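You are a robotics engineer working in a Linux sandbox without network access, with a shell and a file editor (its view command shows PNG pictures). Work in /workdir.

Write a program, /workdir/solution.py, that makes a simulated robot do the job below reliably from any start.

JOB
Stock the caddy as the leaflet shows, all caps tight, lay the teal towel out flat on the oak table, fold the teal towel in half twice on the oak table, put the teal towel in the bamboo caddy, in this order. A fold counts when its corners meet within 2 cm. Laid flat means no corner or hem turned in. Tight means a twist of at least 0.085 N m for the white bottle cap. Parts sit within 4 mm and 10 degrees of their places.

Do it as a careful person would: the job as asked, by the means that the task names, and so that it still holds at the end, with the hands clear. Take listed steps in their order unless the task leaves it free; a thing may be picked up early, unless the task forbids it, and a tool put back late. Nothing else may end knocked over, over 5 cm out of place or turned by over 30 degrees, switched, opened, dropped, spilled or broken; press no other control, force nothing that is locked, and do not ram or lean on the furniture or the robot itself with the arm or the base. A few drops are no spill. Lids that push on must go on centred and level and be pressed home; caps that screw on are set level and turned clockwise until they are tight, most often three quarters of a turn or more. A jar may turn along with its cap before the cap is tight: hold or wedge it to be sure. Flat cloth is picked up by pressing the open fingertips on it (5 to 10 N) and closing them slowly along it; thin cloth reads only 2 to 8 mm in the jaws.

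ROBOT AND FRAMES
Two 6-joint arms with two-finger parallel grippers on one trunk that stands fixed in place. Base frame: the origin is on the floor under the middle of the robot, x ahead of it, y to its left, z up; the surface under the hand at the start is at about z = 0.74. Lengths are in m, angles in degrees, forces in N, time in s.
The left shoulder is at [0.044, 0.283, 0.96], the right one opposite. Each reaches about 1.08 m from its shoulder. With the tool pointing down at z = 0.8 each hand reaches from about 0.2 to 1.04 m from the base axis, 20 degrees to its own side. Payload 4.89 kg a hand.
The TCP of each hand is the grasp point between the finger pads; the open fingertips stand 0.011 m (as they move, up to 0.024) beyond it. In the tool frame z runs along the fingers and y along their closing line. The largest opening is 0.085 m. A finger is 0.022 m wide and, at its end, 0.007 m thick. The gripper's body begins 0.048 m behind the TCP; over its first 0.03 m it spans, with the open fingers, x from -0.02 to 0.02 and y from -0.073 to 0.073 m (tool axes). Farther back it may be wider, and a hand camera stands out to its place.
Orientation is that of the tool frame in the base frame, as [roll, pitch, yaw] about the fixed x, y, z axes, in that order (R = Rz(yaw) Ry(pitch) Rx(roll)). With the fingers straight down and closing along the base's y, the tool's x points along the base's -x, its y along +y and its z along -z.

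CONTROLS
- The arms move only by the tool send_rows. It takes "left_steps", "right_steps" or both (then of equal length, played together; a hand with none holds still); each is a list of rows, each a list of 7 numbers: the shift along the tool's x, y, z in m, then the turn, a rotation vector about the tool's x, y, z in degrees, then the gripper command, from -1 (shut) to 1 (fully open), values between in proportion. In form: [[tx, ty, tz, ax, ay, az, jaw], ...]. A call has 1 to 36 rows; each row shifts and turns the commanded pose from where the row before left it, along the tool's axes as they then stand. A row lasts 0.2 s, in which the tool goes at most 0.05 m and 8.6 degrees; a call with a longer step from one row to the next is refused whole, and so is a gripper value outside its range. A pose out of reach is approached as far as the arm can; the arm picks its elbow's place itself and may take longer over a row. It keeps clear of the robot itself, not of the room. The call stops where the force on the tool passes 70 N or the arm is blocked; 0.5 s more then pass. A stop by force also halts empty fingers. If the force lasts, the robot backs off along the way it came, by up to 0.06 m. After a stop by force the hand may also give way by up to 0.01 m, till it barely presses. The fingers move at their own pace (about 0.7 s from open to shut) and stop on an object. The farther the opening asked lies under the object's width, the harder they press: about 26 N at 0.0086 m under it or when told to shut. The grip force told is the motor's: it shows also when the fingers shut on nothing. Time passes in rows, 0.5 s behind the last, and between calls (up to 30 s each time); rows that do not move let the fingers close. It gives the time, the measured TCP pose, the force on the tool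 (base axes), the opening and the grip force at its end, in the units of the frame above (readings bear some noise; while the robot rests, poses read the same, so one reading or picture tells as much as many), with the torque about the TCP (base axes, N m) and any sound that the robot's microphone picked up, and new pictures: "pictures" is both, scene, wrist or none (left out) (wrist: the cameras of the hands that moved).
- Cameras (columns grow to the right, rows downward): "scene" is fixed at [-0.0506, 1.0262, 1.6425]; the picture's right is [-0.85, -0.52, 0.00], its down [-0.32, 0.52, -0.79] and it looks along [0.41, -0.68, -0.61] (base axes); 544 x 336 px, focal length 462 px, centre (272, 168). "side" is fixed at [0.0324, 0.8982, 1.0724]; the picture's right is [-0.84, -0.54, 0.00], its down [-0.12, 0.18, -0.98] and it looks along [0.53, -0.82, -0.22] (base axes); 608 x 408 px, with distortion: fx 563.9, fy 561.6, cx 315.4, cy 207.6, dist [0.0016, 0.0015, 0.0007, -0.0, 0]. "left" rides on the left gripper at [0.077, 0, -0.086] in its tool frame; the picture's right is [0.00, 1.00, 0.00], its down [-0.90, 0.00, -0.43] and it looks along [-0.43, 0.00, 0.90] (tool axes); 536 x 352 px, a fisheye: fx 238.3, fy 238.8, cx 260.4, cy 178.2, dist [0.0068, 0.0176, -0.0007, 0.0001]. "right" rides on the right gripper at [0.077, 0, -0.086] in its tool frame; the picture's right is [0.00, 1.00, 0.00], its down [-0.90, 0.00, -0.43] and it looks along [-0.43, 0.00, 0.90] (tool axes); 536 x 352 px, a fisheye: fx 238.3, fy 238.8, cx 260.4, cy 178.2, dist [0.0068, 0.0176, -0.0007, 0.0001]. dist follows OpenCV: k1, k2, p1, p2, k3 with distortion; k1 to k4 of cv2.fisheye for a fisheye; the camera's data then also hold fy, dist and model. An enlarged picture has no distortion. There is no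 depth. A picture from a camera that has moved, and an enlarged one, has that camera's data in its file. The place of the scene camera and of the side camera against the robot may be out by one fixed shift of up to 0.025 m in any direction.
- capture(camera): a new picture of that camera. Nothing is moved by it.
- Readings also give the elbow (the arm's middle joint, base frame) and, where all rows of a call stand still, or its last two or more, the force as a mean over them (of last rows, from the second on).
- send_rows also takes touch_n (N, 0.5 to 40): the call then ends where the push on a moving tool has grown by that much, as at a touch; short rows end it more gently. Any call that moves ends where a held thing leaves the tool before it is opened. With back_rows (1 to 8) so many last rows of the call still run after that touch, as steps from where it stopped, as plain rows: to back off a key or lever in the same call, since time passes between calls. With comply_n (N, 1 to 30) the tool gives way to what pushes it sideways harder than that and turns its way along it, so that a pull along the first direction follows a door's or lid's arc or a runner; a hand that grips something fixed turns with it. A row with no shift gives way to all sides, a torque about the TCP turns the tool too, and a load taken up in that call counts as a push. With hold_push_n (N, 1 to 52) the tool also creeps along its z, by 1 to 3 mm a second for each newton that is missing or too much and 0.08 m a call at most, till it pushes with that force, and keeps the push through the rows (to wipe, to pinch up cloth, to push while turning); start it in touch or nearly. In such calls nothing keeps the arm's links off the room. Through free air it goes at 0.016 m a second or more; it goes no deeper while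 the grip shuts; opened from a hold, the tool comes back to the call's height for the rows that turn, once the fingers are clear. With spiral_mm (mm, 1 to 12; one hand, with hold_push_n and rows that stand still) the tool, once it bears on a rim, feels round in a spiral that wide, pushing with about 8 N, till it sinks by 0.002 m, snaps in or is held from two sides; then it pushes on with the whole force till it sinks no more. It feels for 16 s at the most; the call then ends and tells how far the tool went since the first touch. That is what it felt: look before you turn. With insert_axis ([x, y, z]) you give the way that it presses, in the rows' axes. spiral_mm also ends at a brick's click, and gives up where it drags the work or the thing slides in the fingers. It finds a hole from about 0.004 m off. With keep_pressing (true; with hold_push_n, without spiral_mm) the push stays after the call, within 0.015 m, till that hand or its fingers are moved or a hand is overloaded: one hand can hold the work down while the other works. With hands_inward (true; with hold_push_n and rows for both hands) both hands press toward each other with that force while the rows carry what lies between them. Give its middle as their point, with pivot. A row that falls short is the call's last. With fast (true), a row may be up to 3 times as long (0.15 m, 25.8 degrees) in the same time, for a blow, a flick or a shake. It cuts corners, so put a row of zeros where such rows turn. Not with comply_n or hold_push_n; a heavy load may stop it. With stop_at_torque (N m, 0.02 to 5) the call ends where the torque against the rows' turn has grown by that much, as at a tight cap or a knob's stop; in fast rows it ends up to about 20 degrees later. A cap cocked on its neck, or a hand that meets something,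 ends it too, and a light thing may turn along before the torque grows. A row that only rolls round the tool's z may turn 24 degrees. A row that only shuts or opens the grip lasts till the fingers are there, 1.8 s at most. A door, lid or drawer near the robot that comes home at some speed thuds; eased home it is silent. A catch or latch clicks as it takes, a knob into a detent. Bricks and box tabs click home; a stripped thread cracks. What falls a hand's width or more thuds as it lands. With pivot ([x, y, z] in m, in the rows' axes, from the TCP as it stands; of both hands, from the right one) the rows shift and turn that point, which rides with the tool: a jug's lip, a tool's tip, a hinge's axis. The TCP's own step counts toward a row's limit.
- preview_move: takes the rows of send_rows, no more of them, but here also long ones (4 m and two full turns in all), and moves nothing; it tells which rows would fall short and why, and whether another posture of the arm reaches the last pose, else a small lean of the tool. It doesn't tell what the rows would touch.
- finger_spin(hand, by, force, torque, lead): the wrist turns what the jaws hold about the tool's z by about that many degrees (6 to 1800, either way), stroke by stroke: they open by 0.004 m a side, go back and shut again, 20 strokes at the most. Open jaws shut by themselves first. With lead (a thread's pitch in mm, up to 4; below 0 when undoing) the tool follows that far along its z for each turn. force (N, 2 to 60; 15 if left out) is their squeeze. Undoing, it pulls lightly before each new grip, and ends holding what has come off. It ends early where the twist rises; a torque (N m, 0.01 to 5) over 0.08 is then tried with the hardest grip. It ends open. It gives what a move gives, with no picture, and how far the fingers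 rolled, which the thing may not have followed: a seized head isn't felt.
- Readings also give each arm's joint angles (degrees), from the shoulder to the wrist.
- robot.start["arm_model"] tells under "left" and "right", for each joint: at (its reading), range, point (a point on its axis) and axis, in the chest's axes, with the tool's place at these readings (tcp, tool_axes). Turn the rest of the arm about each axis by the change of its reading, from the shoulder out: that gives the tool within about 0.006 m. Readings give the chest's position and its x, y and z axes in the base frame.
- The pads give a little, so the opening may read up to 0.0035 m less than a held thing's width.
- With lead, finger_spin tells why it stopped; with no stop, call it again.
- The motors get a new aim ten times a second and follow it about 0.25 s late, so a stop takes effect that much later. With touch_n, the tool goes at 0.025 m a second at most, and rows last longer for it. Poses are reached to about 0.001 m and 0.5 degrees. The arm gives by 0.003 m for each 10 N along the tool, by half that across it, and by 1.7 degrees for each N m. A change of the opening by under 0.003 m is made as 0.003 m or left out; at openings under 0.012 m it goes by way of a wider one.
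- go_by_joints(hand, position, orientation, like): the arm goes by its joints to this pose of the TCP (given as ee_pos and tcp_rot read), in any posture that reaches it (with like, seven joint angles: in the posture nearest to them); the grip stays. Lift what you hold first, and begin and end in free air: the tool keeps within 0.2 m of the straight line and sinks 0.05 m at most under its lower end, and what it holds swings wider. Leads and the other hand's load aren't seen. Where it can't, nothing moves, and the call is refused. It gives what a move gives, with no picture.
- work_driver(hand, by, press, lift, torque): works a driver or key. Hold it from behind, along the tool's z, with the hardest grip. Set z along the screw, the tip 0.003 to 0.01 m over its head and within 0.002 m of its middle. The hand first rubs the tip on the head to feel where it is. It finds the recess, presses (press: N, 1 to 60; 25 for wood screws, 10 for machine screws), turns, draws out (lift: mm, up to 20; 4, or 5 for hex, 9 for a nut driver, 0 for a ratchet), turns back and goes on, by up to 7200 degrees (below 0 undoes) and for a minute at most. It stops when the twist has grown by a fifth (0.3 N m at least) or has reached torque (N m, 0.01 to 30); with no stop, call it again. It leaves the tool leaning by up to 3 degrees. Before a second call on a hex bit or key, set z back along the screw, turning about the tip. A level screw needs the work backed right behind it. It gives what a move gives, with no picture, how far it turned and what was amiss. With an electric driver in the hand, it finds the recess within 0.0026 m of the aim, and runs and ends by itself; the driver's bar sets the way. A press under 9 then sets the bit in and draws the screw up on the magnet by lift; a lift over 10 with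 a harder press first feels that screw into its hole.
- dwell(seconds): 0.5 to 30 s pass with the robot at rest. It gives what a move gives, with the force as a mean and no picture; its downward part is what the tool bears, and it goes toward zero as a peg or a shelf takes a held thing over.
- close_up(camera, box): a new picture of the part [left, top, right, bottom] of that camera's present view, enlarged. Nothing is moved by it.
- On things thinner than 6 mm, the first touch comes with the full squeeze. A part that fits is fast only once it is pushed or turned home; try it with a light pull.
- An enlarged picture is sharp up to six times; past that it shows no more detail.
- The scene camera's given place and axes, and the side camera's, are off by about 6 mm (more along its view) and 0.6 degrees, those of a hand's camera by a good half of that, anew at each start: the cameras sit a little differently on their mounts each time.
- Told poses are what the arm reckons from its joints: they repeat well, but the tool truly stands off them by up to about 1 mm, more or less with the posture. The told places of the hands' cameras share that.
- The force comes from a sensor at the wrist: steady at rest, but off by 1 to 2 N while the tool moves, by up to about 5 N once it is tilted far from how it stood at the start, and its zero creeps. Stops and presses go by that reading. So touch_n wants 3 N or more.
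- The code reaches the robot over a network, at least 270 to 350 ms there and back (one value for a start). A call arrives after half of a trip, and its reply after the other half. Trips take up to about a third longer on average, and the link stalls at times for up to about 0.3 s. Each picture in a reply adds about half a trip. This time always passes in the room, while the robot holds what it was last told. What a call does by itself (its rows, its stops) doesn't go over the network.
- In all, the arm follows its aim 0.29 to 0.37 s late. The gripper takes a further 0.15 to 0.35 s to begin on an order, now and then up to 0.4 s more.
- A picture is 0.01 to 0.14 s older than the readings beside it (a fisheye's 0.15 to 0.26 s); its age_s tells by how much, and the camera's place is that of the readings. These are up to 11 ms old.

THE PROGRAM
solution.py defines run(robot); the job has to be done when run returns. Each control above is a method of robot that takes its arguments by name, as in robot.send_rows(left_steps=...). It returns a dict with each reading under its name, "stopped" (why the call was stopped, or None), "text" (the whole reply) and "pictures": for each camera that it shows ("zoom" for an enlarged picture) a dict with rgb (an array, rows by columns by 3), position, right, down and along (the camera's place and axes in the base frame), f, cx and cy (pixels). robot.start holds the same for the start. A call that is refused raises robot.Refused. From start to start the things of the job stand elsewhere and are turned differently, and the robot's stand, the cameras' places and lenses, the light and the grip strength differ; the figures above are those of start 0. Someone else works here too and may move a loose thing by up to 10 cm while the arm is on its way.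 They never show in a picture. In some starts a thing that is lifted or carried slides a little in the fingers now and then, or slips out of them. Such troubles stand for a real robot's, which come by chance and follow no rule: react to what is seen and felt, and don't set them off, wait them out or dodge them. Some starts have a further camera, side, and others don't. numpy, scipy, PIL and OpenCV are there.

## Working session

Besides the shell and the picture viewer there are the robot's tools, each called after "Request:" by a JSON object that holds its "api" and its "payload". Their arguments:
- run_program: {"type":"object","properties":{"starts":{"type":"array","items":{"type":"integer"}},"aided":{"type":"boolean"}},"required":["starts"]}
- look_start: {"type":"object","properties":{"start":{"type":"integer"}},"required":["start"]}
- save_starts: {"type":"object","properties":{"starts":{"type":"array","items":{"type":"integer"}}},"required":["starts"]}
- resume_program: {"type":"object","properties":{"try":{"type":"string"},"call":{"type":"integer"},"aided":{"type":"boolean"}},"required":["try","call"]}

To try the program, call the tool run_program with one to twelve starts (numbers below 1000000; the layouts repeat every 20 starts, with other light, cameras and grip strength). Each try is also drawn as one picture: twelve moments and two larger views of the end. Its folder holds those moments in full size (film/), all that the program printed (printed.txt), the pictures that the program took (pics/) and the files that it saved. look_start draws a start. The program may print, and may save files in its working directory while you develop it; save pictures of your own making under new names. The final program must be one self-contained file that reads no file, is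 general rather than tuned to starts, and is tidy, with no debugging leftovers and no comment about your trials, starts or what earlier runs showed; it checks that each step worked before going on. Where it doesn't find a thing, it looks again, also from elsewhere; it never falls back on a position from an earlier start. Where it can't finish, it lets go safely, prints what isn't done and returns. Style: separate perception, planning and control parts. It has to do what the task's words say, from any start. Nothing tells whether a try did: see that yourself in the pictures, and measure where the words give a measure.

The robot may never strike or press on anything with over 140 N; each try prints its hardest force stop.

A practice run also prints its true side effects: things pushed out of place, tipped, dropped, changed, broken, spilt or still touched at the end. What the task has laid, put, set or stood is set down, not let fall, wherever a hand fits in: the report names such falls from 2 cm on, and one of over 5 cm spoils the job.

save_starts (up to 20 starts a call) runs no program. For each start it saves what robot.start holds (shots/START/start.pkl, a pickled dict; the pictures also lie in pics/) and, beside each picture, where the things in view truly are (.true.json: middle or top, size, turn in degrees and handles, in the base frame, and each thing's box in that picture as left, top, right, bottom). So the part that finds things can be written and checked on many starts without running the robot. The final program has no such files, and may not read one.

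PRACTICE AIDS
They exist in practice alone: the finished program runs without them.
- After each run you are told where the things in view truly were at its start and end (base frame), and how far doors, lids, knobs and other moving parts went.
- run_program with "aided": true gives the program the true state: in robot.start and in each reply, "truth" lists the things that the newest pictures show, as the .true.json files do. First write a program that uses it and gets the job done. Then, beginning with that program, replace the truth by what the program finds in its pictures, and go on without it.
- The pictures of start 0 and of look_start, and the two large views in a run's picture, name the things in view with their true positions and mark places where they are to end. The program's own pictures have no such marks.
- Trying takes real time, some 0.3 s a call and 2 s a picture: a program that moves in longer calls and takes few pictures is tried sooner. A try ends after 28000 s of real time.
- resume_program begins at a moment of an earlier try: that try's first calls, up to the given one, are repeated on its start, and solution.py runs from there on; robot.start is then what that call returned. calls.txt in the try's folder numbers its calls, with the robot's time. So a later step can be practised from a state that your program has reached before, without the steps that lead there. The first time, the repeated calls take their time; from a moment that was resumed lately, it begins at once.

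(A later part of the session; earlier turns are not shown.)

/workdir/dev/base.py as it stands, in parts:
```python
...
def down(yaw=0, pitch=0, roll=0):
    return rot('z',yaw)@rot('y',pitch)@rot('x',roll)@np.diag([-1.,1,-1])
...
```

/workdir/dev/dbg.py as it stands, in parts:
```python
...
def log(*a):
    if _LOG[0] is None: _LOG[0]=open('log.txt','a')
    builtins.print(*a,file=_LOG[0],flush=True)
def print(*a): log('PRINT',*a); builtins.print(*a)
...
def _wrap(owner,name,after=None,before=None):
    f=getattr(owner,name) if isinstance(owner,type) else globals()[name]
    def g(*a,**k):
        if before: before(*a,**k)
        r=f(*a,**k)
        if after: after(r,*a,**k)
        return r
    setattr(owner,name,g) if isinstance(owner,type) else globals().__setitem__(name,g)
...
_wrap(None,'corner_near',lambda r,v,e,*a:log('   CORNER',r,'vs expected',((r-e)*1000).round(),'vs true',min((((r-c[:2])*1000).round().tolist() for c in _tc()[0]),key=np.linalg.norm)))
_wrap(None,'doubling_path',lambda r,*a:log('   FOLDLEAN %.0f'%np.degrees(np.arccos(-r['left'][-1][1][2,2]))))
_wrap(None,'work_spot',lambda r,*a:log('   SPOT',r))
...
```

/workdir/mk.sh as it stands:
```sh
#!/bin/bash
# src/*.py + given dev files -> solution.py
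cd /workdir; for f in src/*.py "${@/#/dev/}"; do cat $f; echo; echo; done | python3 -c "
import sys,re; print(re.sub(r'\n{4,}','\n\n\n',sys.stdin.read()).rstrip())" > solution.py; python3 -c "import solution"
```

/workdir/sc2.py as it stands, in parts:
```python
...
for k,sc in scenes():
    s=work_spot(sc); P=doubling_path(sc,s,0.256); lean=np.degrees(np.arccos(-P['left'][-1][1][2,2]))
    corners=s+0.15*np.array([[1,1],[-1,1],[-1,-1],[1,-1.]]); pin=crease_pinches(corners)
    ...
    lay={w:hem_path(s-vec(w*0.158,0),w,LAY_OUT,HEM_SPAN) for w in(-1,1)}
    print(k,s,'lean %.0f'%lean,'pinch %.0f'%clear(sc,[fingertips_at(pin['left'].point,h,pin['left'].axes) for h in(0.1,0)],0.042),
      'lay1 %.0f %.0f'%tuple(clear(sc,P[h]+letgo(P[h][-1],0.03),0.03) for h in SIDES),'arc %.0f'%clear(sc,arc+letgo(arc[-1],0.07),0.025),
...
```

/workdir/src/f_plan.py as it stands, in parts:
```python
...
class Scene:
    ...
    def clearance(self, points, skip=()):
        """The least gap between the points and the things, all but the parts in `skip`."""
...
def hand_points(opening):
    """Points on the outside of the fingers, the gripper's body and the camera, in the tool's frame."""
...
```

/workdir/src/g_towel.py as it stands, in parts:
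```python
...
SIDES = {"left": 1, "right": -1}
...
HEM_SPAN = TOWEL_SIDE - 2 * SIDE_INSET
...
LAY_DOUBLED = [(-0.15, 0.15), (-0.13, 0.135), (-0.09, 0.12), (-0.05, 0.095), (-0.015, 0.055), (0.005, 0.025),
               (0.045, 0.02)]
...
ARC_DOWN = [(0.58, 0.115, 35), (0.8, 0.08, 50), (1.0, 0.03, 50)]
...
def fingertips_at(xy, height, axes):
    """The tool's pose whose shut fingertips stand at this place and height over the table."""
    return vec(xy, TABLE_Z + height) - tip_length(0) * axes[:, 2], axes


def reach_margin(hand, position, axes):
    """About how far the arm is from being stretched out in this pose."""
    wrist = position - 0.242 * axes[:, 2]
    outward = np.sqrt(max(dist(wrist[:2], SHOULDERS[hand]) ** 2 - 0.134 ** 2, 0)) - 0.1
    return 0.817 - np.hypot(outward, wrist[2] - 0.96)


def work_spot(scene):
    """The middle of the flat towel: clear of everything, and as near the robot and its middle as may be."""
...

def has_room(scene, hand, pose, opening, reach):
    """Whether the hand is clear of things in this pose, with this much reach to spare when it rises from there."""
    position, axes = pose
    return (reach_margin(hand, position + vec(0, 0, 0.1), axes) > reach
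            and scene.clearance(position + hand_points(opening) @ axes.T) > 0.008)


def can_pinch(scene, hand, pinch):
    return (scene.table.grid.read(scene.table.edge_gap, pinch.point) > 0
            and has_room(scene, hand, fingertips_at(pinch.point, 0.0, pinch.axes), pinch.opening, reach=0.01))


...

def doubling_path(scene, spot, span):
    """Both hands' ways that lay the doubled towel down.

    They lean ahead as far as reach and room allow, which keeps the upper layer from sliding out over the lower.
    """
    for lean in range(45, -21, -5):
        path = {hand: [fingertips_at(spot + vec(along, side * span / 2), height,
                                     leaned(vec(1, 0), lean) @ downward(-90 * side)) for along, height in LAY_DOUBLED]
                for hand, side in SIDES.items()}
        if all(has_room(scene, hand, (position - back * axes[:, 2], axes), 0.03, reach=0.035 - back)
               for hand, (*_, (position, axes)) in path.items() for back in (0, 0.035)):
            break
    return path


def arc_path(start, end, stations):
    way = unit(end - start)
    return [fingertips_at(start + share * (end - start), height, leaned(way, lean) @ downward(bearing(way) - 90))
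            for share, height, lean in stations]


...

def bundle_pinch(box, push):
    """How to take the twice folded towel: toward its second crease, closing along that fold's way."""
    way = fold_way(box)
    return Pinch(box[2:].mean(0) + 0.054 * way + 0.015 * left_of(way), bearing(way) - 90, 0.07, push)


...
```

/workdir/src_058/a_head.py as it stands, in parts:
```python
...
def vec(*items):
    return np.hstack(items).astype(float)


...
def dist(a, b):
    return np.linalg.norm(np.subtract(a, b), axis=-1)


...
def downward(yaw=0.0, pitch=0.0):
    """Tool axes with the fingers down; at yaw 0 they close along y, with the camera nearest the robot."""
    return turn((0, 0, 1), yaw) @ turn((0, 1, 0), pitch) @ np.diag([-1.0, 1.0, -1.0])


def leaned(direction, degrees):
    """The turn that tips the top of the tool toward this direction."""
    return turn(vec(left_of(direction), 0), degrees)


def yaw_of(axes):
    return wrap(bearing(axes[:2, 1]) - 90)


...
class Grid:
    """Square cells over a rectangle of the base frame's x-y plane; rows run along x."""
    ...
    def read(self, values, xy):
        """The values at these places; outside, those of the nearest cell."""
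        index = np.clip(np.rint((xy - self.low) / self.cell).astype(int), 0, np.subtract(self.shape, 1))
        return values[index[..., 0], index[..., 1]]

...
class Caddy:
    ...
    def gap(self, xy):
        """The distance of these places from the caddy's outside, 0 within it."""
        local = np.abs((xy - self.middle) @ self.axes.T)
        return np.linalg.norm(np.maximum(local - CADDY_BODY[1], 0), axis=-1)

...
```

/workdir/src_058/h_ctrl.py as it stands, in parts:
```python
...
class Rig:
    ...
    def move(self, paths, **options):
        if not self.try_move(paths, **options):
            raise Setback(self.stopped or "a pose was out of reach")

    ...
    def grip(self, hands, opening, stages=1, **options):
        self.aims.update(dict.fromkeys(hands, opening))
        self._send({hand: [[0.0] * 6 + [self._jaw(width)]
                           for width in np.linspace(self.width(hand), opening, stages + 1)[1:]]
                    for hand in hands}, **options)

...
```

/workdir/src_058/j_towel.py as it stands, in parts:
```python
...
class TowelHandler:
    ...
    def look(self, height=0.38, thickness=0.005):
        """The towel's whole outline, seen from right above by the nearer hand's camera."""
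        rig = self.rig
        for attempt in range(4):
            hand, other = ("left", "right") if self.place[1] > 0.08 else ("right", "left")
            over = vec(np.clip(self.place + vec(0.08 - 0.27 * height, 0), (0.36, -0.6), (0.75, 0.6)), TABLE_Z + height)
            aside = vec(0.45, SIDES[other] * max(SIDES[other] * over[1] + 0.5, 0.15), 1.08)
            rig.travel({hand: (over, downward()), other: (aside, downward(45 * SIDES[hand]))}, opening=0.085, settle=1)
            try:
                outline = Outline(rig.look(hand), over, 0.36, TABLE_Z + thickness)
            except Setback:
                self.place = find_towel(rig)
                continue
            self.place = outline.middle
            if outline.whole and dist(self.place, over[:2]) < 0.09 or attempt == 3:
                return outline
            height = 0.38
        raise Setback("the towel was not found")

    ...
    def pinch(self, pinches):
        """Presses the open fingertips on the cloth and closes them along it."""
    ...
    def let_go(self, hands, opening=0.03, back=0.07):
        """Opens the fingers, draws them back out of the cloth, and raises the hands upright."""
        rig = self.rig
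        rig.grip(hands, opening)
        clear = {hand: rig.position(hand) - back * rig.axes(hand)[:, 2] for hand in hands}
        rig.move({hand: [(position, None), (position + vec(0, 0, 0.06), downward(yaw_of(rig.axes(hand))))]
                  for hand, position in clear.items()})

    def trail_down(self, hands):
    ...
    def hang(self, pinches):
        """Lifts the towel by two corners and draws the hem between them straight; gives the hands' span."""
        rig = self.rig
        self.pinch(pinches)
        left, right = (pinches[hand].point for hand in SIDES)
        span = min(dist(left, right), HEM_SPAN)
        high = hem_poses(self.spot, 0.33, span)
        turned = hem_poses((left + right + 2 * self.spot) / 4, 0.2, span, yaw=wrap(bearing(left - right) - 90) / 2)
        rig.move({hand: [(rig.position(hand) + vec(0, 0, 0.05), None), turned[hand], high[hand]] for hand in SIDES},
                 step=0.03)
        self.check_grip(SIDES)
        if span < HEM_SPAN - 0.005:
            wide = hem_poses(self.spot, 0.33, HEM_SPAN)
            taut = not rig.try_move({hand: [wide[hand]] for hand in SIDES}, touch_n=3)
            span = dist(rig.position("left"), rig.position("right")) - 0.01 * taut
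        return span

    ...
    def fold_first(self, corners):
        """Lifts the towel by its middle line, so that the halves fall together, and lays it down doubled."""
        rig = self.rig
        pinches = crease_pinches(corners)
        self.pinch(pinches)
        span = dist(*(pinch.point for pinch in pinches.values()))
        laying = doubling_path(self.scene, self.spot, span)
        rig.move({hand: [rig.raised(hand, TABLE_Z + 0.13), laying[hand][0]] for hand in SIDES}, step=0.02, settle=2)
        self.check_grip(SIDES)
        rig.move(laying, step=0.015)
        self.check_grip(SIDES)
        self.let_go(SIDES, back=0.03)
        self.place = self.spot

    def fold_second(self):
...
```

```bash
cd /workdir && python3 - <<'EOF'
def sub(f,a,b):
    s=open(f).read(); assert s.count(a)==1,(f,a,s.count(a)); open(f,'w').write(s.replace(a,b))
s=open('src/g_towel.py').read()
a=s.index('def doubling_path'); b=s.index('def arc_path')
s=s[:a]+'''def doubling_path(place, span, lean):
    """Both hands' ways that lay the doubled towel down."""
    return {hand: [fingertips_at(place + vec(along, side * span / 2), height,
                                 leaned(vec(1, 0), lean) @ downward(-90 * side)) for along, height in LAY_DOUBLED]
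            for hand, side in SIDES.items()}


'''+s[b:]
a=s.index('def bundle_pinch')
s=s[:a]+'''def folding_place(scene, spot):
    """Where to lay the doubled towel down, and how far the hands lean ahead for that.

    A strong lean keeps the upper layer from sliding out over the lower. The place is the nearest to the spot that
    leaves reach and room for it, and for the second fold.
    """
    table, swept = scene.table, Grid((-0.14, -0.15), (0.06, 0.15), 0.05).xy

    def is_free(place):
        return (table.grid.read(np.minimum(table.thing_gap - 0.03, table.edge_gap), place + swept).min() > 0
                and scene.caddy.gap(place + swept).min() > 0.03)

    def can_fold(place, lean):
        ends = [(hand, poses[-1], 0.035) for hand, poses in doubling_path(place, HEM_SPAN, lean).items()]
        ends.append(("right", arc_path(place - (0.01, 0.125), place + (-0.01, 0.1), ARC_DOWN)[-1], 0.07))
        return all(has_room(scene, hand, (position - back * axes[:, 2], axes), 0.04, reach=0.035 - back)
                   for hand, (position, axes), way_out in ends for back in (0, way_out))

    shifts = sorted(Grid((-0.07, -0.06), (0, 0.04), 0.01).xy.reshape(-1, 2), key=np.linalg.norm)
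    options = itertools.product(range(45, 0, -5), filter(is_free, spot + shifts))
    return next(((place, lean) for lean, place in options if can_fold(place, lean)), (spot, 0))


'''+s[a:]
open('src/g_towel.py','w').write(s)
sub('src/j_towel.py','''        self.pinch(pinches)
        span = dist(*(pinch.point for pinch in pinches.values()))
        laying = doubling_path(self.scene, self.spot, span)
''','''        place, lean = folding_place(self.scene, self.spot)
        laying = doubling_path(place, dist(*(pinch.point for pinch in pinches.values())), lean)
        self.pinch(pinches)
''')
sub('src/j_towel.py','''        self.let_go(SIDES, back=0.03)
        self.place = self.spot
''','''        self.let_go(SIDES, back=0.03)
        self.place = place
''')
sub('dev/dbg.py',"""_wrap(None,'doubling_path',lambda r,*a:log('   FOLDLEAN %.0f'%np.degrees(np.arccos(-r['left'][-1][1][2,2]))))""","""_wrap(None,'folding_place',lambda r,sc,s:log('   FOLDLEAN',r[0]-s,r[1]))""")
sub('sc2.py',"s=work_spot(sc); P=doubling_path(sc,s,0.256); lean=np.degrees(np.arccos(-P['left'][-1][1][2,2]))","s0=work_spot(sc); s,lean=folding_place(sc,s0); P=doubling_path(s,0.256,lean)")
sub('sc2.py',"print(k,s,'lean","print(k,s,(s-s0).round(2),'lean")
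EOF
./mk.sh dbg.py && export OMP_NUM_THREADS=1 OPENBLAS_NUM_THREADS=1 && ./mk.sh && time python3 sc2.py | sed 's/spread.*//'
```

```text
0 [ 0.5  -0.24] [ 0.   -0.04] lean 45 pinch 99 lay1 34 70 arc 45 
1 [ 0.48 -0.3 ] [-0.02 -0.04] lean 45 pinch 96 lay1 20 60 arc 44 
2 [ 0.505 -0.2  ] [0. 0.] lean 45 pinch 72 lay1 21 56 arc 41 
3 [ 0.555 -0.17 ] [ 0.   -0.02] lean 45 pinch 84 lay1 7 56 arc 50 
4 [ 0.485 -0.3  ] [-0.02  0.02] lean 45 pinch 59 lay1 17 52 arc 19 
5 [ 0.505 -0.25 ] [0. 0.] lean 45 pinch 72 lay1 21 56 arc 41 
6 [ 0.475 -0.305] [-0.02  0.01] lean 45 pinch 156 lay1 34 22 arc 60 
7 [ 0.5  -0.25] [0. 0.] lean 45 pinch 68 lay1 39 100 arc 20 
8 [ 0.51 -0.26] [ 0.   -0.01] lean 45 pinch 77 lay1 19 56 arc 42 
9 [ 0.5 -0.1] [0. 0.] lean 45 pinch 68 lay1 60 105 arc 20 
10 [ 0.565 -0.22 ] [-0.04  0.03] lean 40 pinch 61 lay1 25 49 arc 36 
11 [ 0.535 -0.24 ] [-0.02  0.01] lean 45 pinch 67 lay1 29 52 arc 49 
12 [ 0.5   -0.165] [0. 0.] lean 45 pinch 120 lay1 30 49 arc 61 
13 [ 0.505 -0.15 ] [0. 0.] lean 45 pinch 72 lay1 49 56 arc 41 
14 [ 0.47  -0.315] [-0.03  0.03] lean 45 pinch 60 lay1 45 45 arc 19 
15 [ 0.5  -0.21] [ 0.   -0.01] lean 45 pinch 77 lay1 34 95 arc 26 
16 [ 0.435 -0.25 ] [-0.06  0.  ] lean 45 pinch 72 lay1 17 52 arc 55 
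17 [ 0.47 -0.31] [-0.03  0.02] lean 45 pinch 60 lay1 41 50 arc 18 
18 [ 0.505 -0.16 ] [ 0.   -0.01] lean 45 pinch 77 lay1 18 56 arc 45 
19 [ 0.5   -0.245] [0. 0.] lean 45 pinch 60 lay1 47 22 arc 30 
real	0m3.632s
user	0m3.461s
sys	0m0.122s
```

```bash
cd /workdir && python3 - <<'EOF'
def sub(f,a,b):
    s=open(f).read(); assert s.count(a)==1,(f,a,s.count(a)); open(f,'w').write(s.replace(a,b))
sub('src/g_towel.py','''def has_room(scene, hand, pose, opening, reach):
    """Whether the hand is clear of things in this pose, with this much reach to spare when it rises from there."""
    position, axes = pose
    return (reach_margin(hand, position + vec(0, 0, 0.1), axes) > reach
            and scene.clearance(position + hand_points(opening) @ axes.T) > 0.008)


def can_pinch(scene, hand, pinch):
    return (scene.table.grid.read(scene.table.edge_gap, pinch.point) > 0
            and has_room(scene, hand, fingertips_at(pinch.point, 0.0, pinch.axes), pinch.opening, reach=0.01))
''','''def has_room(scene, hand, pose, opening, room):
    """Whether the hand has this much room in this pose, and the reach to rise from there."""
    position, axes = pose
    return (reach_margin(hand, position + vec(0, 0, 0.1), axes) > 0.01
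            and scene.clearance(position + hand_points(opening) @ axes.T) > room)


def can_pinch(scene, hand, pinch):
    return (scene.table.grid.read(scene.table.edge_gap, pinch.point) > 0
            and has_room(scene, hand, fingertips_at(pinch.point, 0.0, pinch.axes), pinch.opening, 0.008))


def way_out(position, axes, back):
    """Poses that draw the fingers back out of the cloth, and then raise the hand upright."""
    clear = position - back * axes[:, 2]
    return [(clear, axes), (clear + vec(0, 0, 0.06), downward(yaw_of(axes)))]
''')
sub('src/g_towel.py','''        ends = [(hand, poses[-1], 0.035) for hand, poses in doubling_path(place, HEM_SPAN, lean).items()]
        ends.append(("right", arc_path(place - (0.01, 0.125), place + (-0.01, 0.1), ARC_DOWN)[-1], 0.07))
        return all(has_room(scene, hand, (position - back * axes[:, 2], axes), 0.04, reach=0.035 - back)
                   for hand, (position, axes), way_out in ends for back in (0, way_out))
''','''        ends = [(hand, poses[-1], 0.03) for hand, poses in doubling_path(place, HEM_SPAN, lean).items()]
        ends.append(("right", arc_path(place - (0.01, 0.125), place + (-0.01, 0.1), ARC_DOWN)[-1], 0.07))
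        return all(has_room(scene, hand, pose, 0.03, 0.018)
                   for hand, end, back in ends for pose in [end] + way_out(*end, back))
''')
sub('src/j_towel.py','''        """Opens the fingers, draws them back out of the cloth, and raises the hands upright."""
        rig = self.rig
        rig.grip(hands, opening)
        clear = {hand: rig.position(hand) - back * rig.axes(hand)[:, 2] for hand in hands}
        rig.move({hand: [(position, None), (position + vec(0, 0, 0.06), downward(yaw_of(rig.axes(hand))))]
                  for hand, position in clear.items()})
''','''        rig = self.rig
        rig.grip(hands, opening)
        rig.move({hand: way_out(rig.position(hand), rig.axes(hand), back) for hand in hands})
''')
EOF
export OMP_NUM_THREADS=1 OPENBLAS_NUM_THREADS=1 && ./mk.sh && time python3 sc2.py | sed 's/spread.*//'; grep -n "has_room" src/*.py
```

```text
0 [ 0.5  -0.24] [ 0.   -0.04] lean 45 pinch 99 lay1 34 70 arc 45 
1 [ 0.49 -0.3 ] [-0.01 -0.04] lean 45 pinch 96 lay1 20 60 arc 44 
2 [ 0.505 -0.2  ] [0. 0.] lean 45 pinch 72 lay1 21 56 arc 41 
3 [ 0.555 -0.18 ] [ 0.   -0.03] lean 45 pinch 91 lay1 34 56 arc 55 
4 [ 0.475 -0.32 ] [-0.03  0.  ] lean 45 pinch 60 lay1 36 35 arc 32 
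5 [ 0.505 -0.25 ] [0. 0.] lean 45 pinch 72 lay1 21 56 arc 41 
6 [ 0.485 -0.305] [-0.01  0.01] lean 45 pinch 149 lay1 32 22 arc 60 
7 [ 0.5  -0.25] [0. 0.] lean 45 pinch 68 lay1 39 100 arc 20 
8 [ 0.51 -0.26] [ 0.   -0.01] lean 45 pinch 77 lay1 19 56 arc 42 
9 [ 0.5 -0.1] [0. 0.] lean 45 pinch 68 lay1 60 105 arc 20 
10 [ 0.565 -0.23 ] [-0.04  0.02] lean 40 pinch 63 lay1 26 49 arc 42 
11 [ 0.535 -0.25 ] [-0.02  0.  ] lean 45 pinch 72 lay1 27 52 arc 55 
12 [ 0.5   -0.165] [0. 0.] lean 45 pinch 120 lay1 30 49 arc 61 
13 [ 0.505 -0.15 ] [0. 0.] lean 45 pinch 72 lay1 49 56 arc 41 
14 [ 0.46  -0.335] [-0.04  0.01] lean 45 pinch 61 lay1 55 33 arc 30 
15 [ 0.5  -0.21] [ 0.   -0.01] lean 45 pinch 77 lay1 34 95 arc 26 
16 [ 0.425 -0.25 ] [-0.07  0.  ] lean 45 pinch 72 lay1 27 51 arc 55 
17 [ 0.46 -0.33] [-0.04  0.  ] lean 45 pinch 60 lay1 44 35 arc 30 
18 [ 0.505 -0.16 ] [ 0.   -0.01] lean 45 pinch 77 lay1 18 56 arc 45 
19 [ 0.5   -0.245] [0. 0.] lean 45 pinch 60 lay1 47 22 arc 30 
src/g_towel.py:100:def has_room(scene, hand, pose, opening, room):
src/g_towel.py:109:            and has_room(scene, hand, fingertips_at(pinch.point, 0.0, pinch.axes), pinch.opening, 0.008))
src/g_towel.py:223:        return all(has_room(scene, hand, pose, 0.03, 0.018)
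real	0m3.592s
user	0m3.468s
sys	0m0.107s
```

```bash
cd /workdir && ./mk.sh dbg.py && echo built
```

```text
built
```

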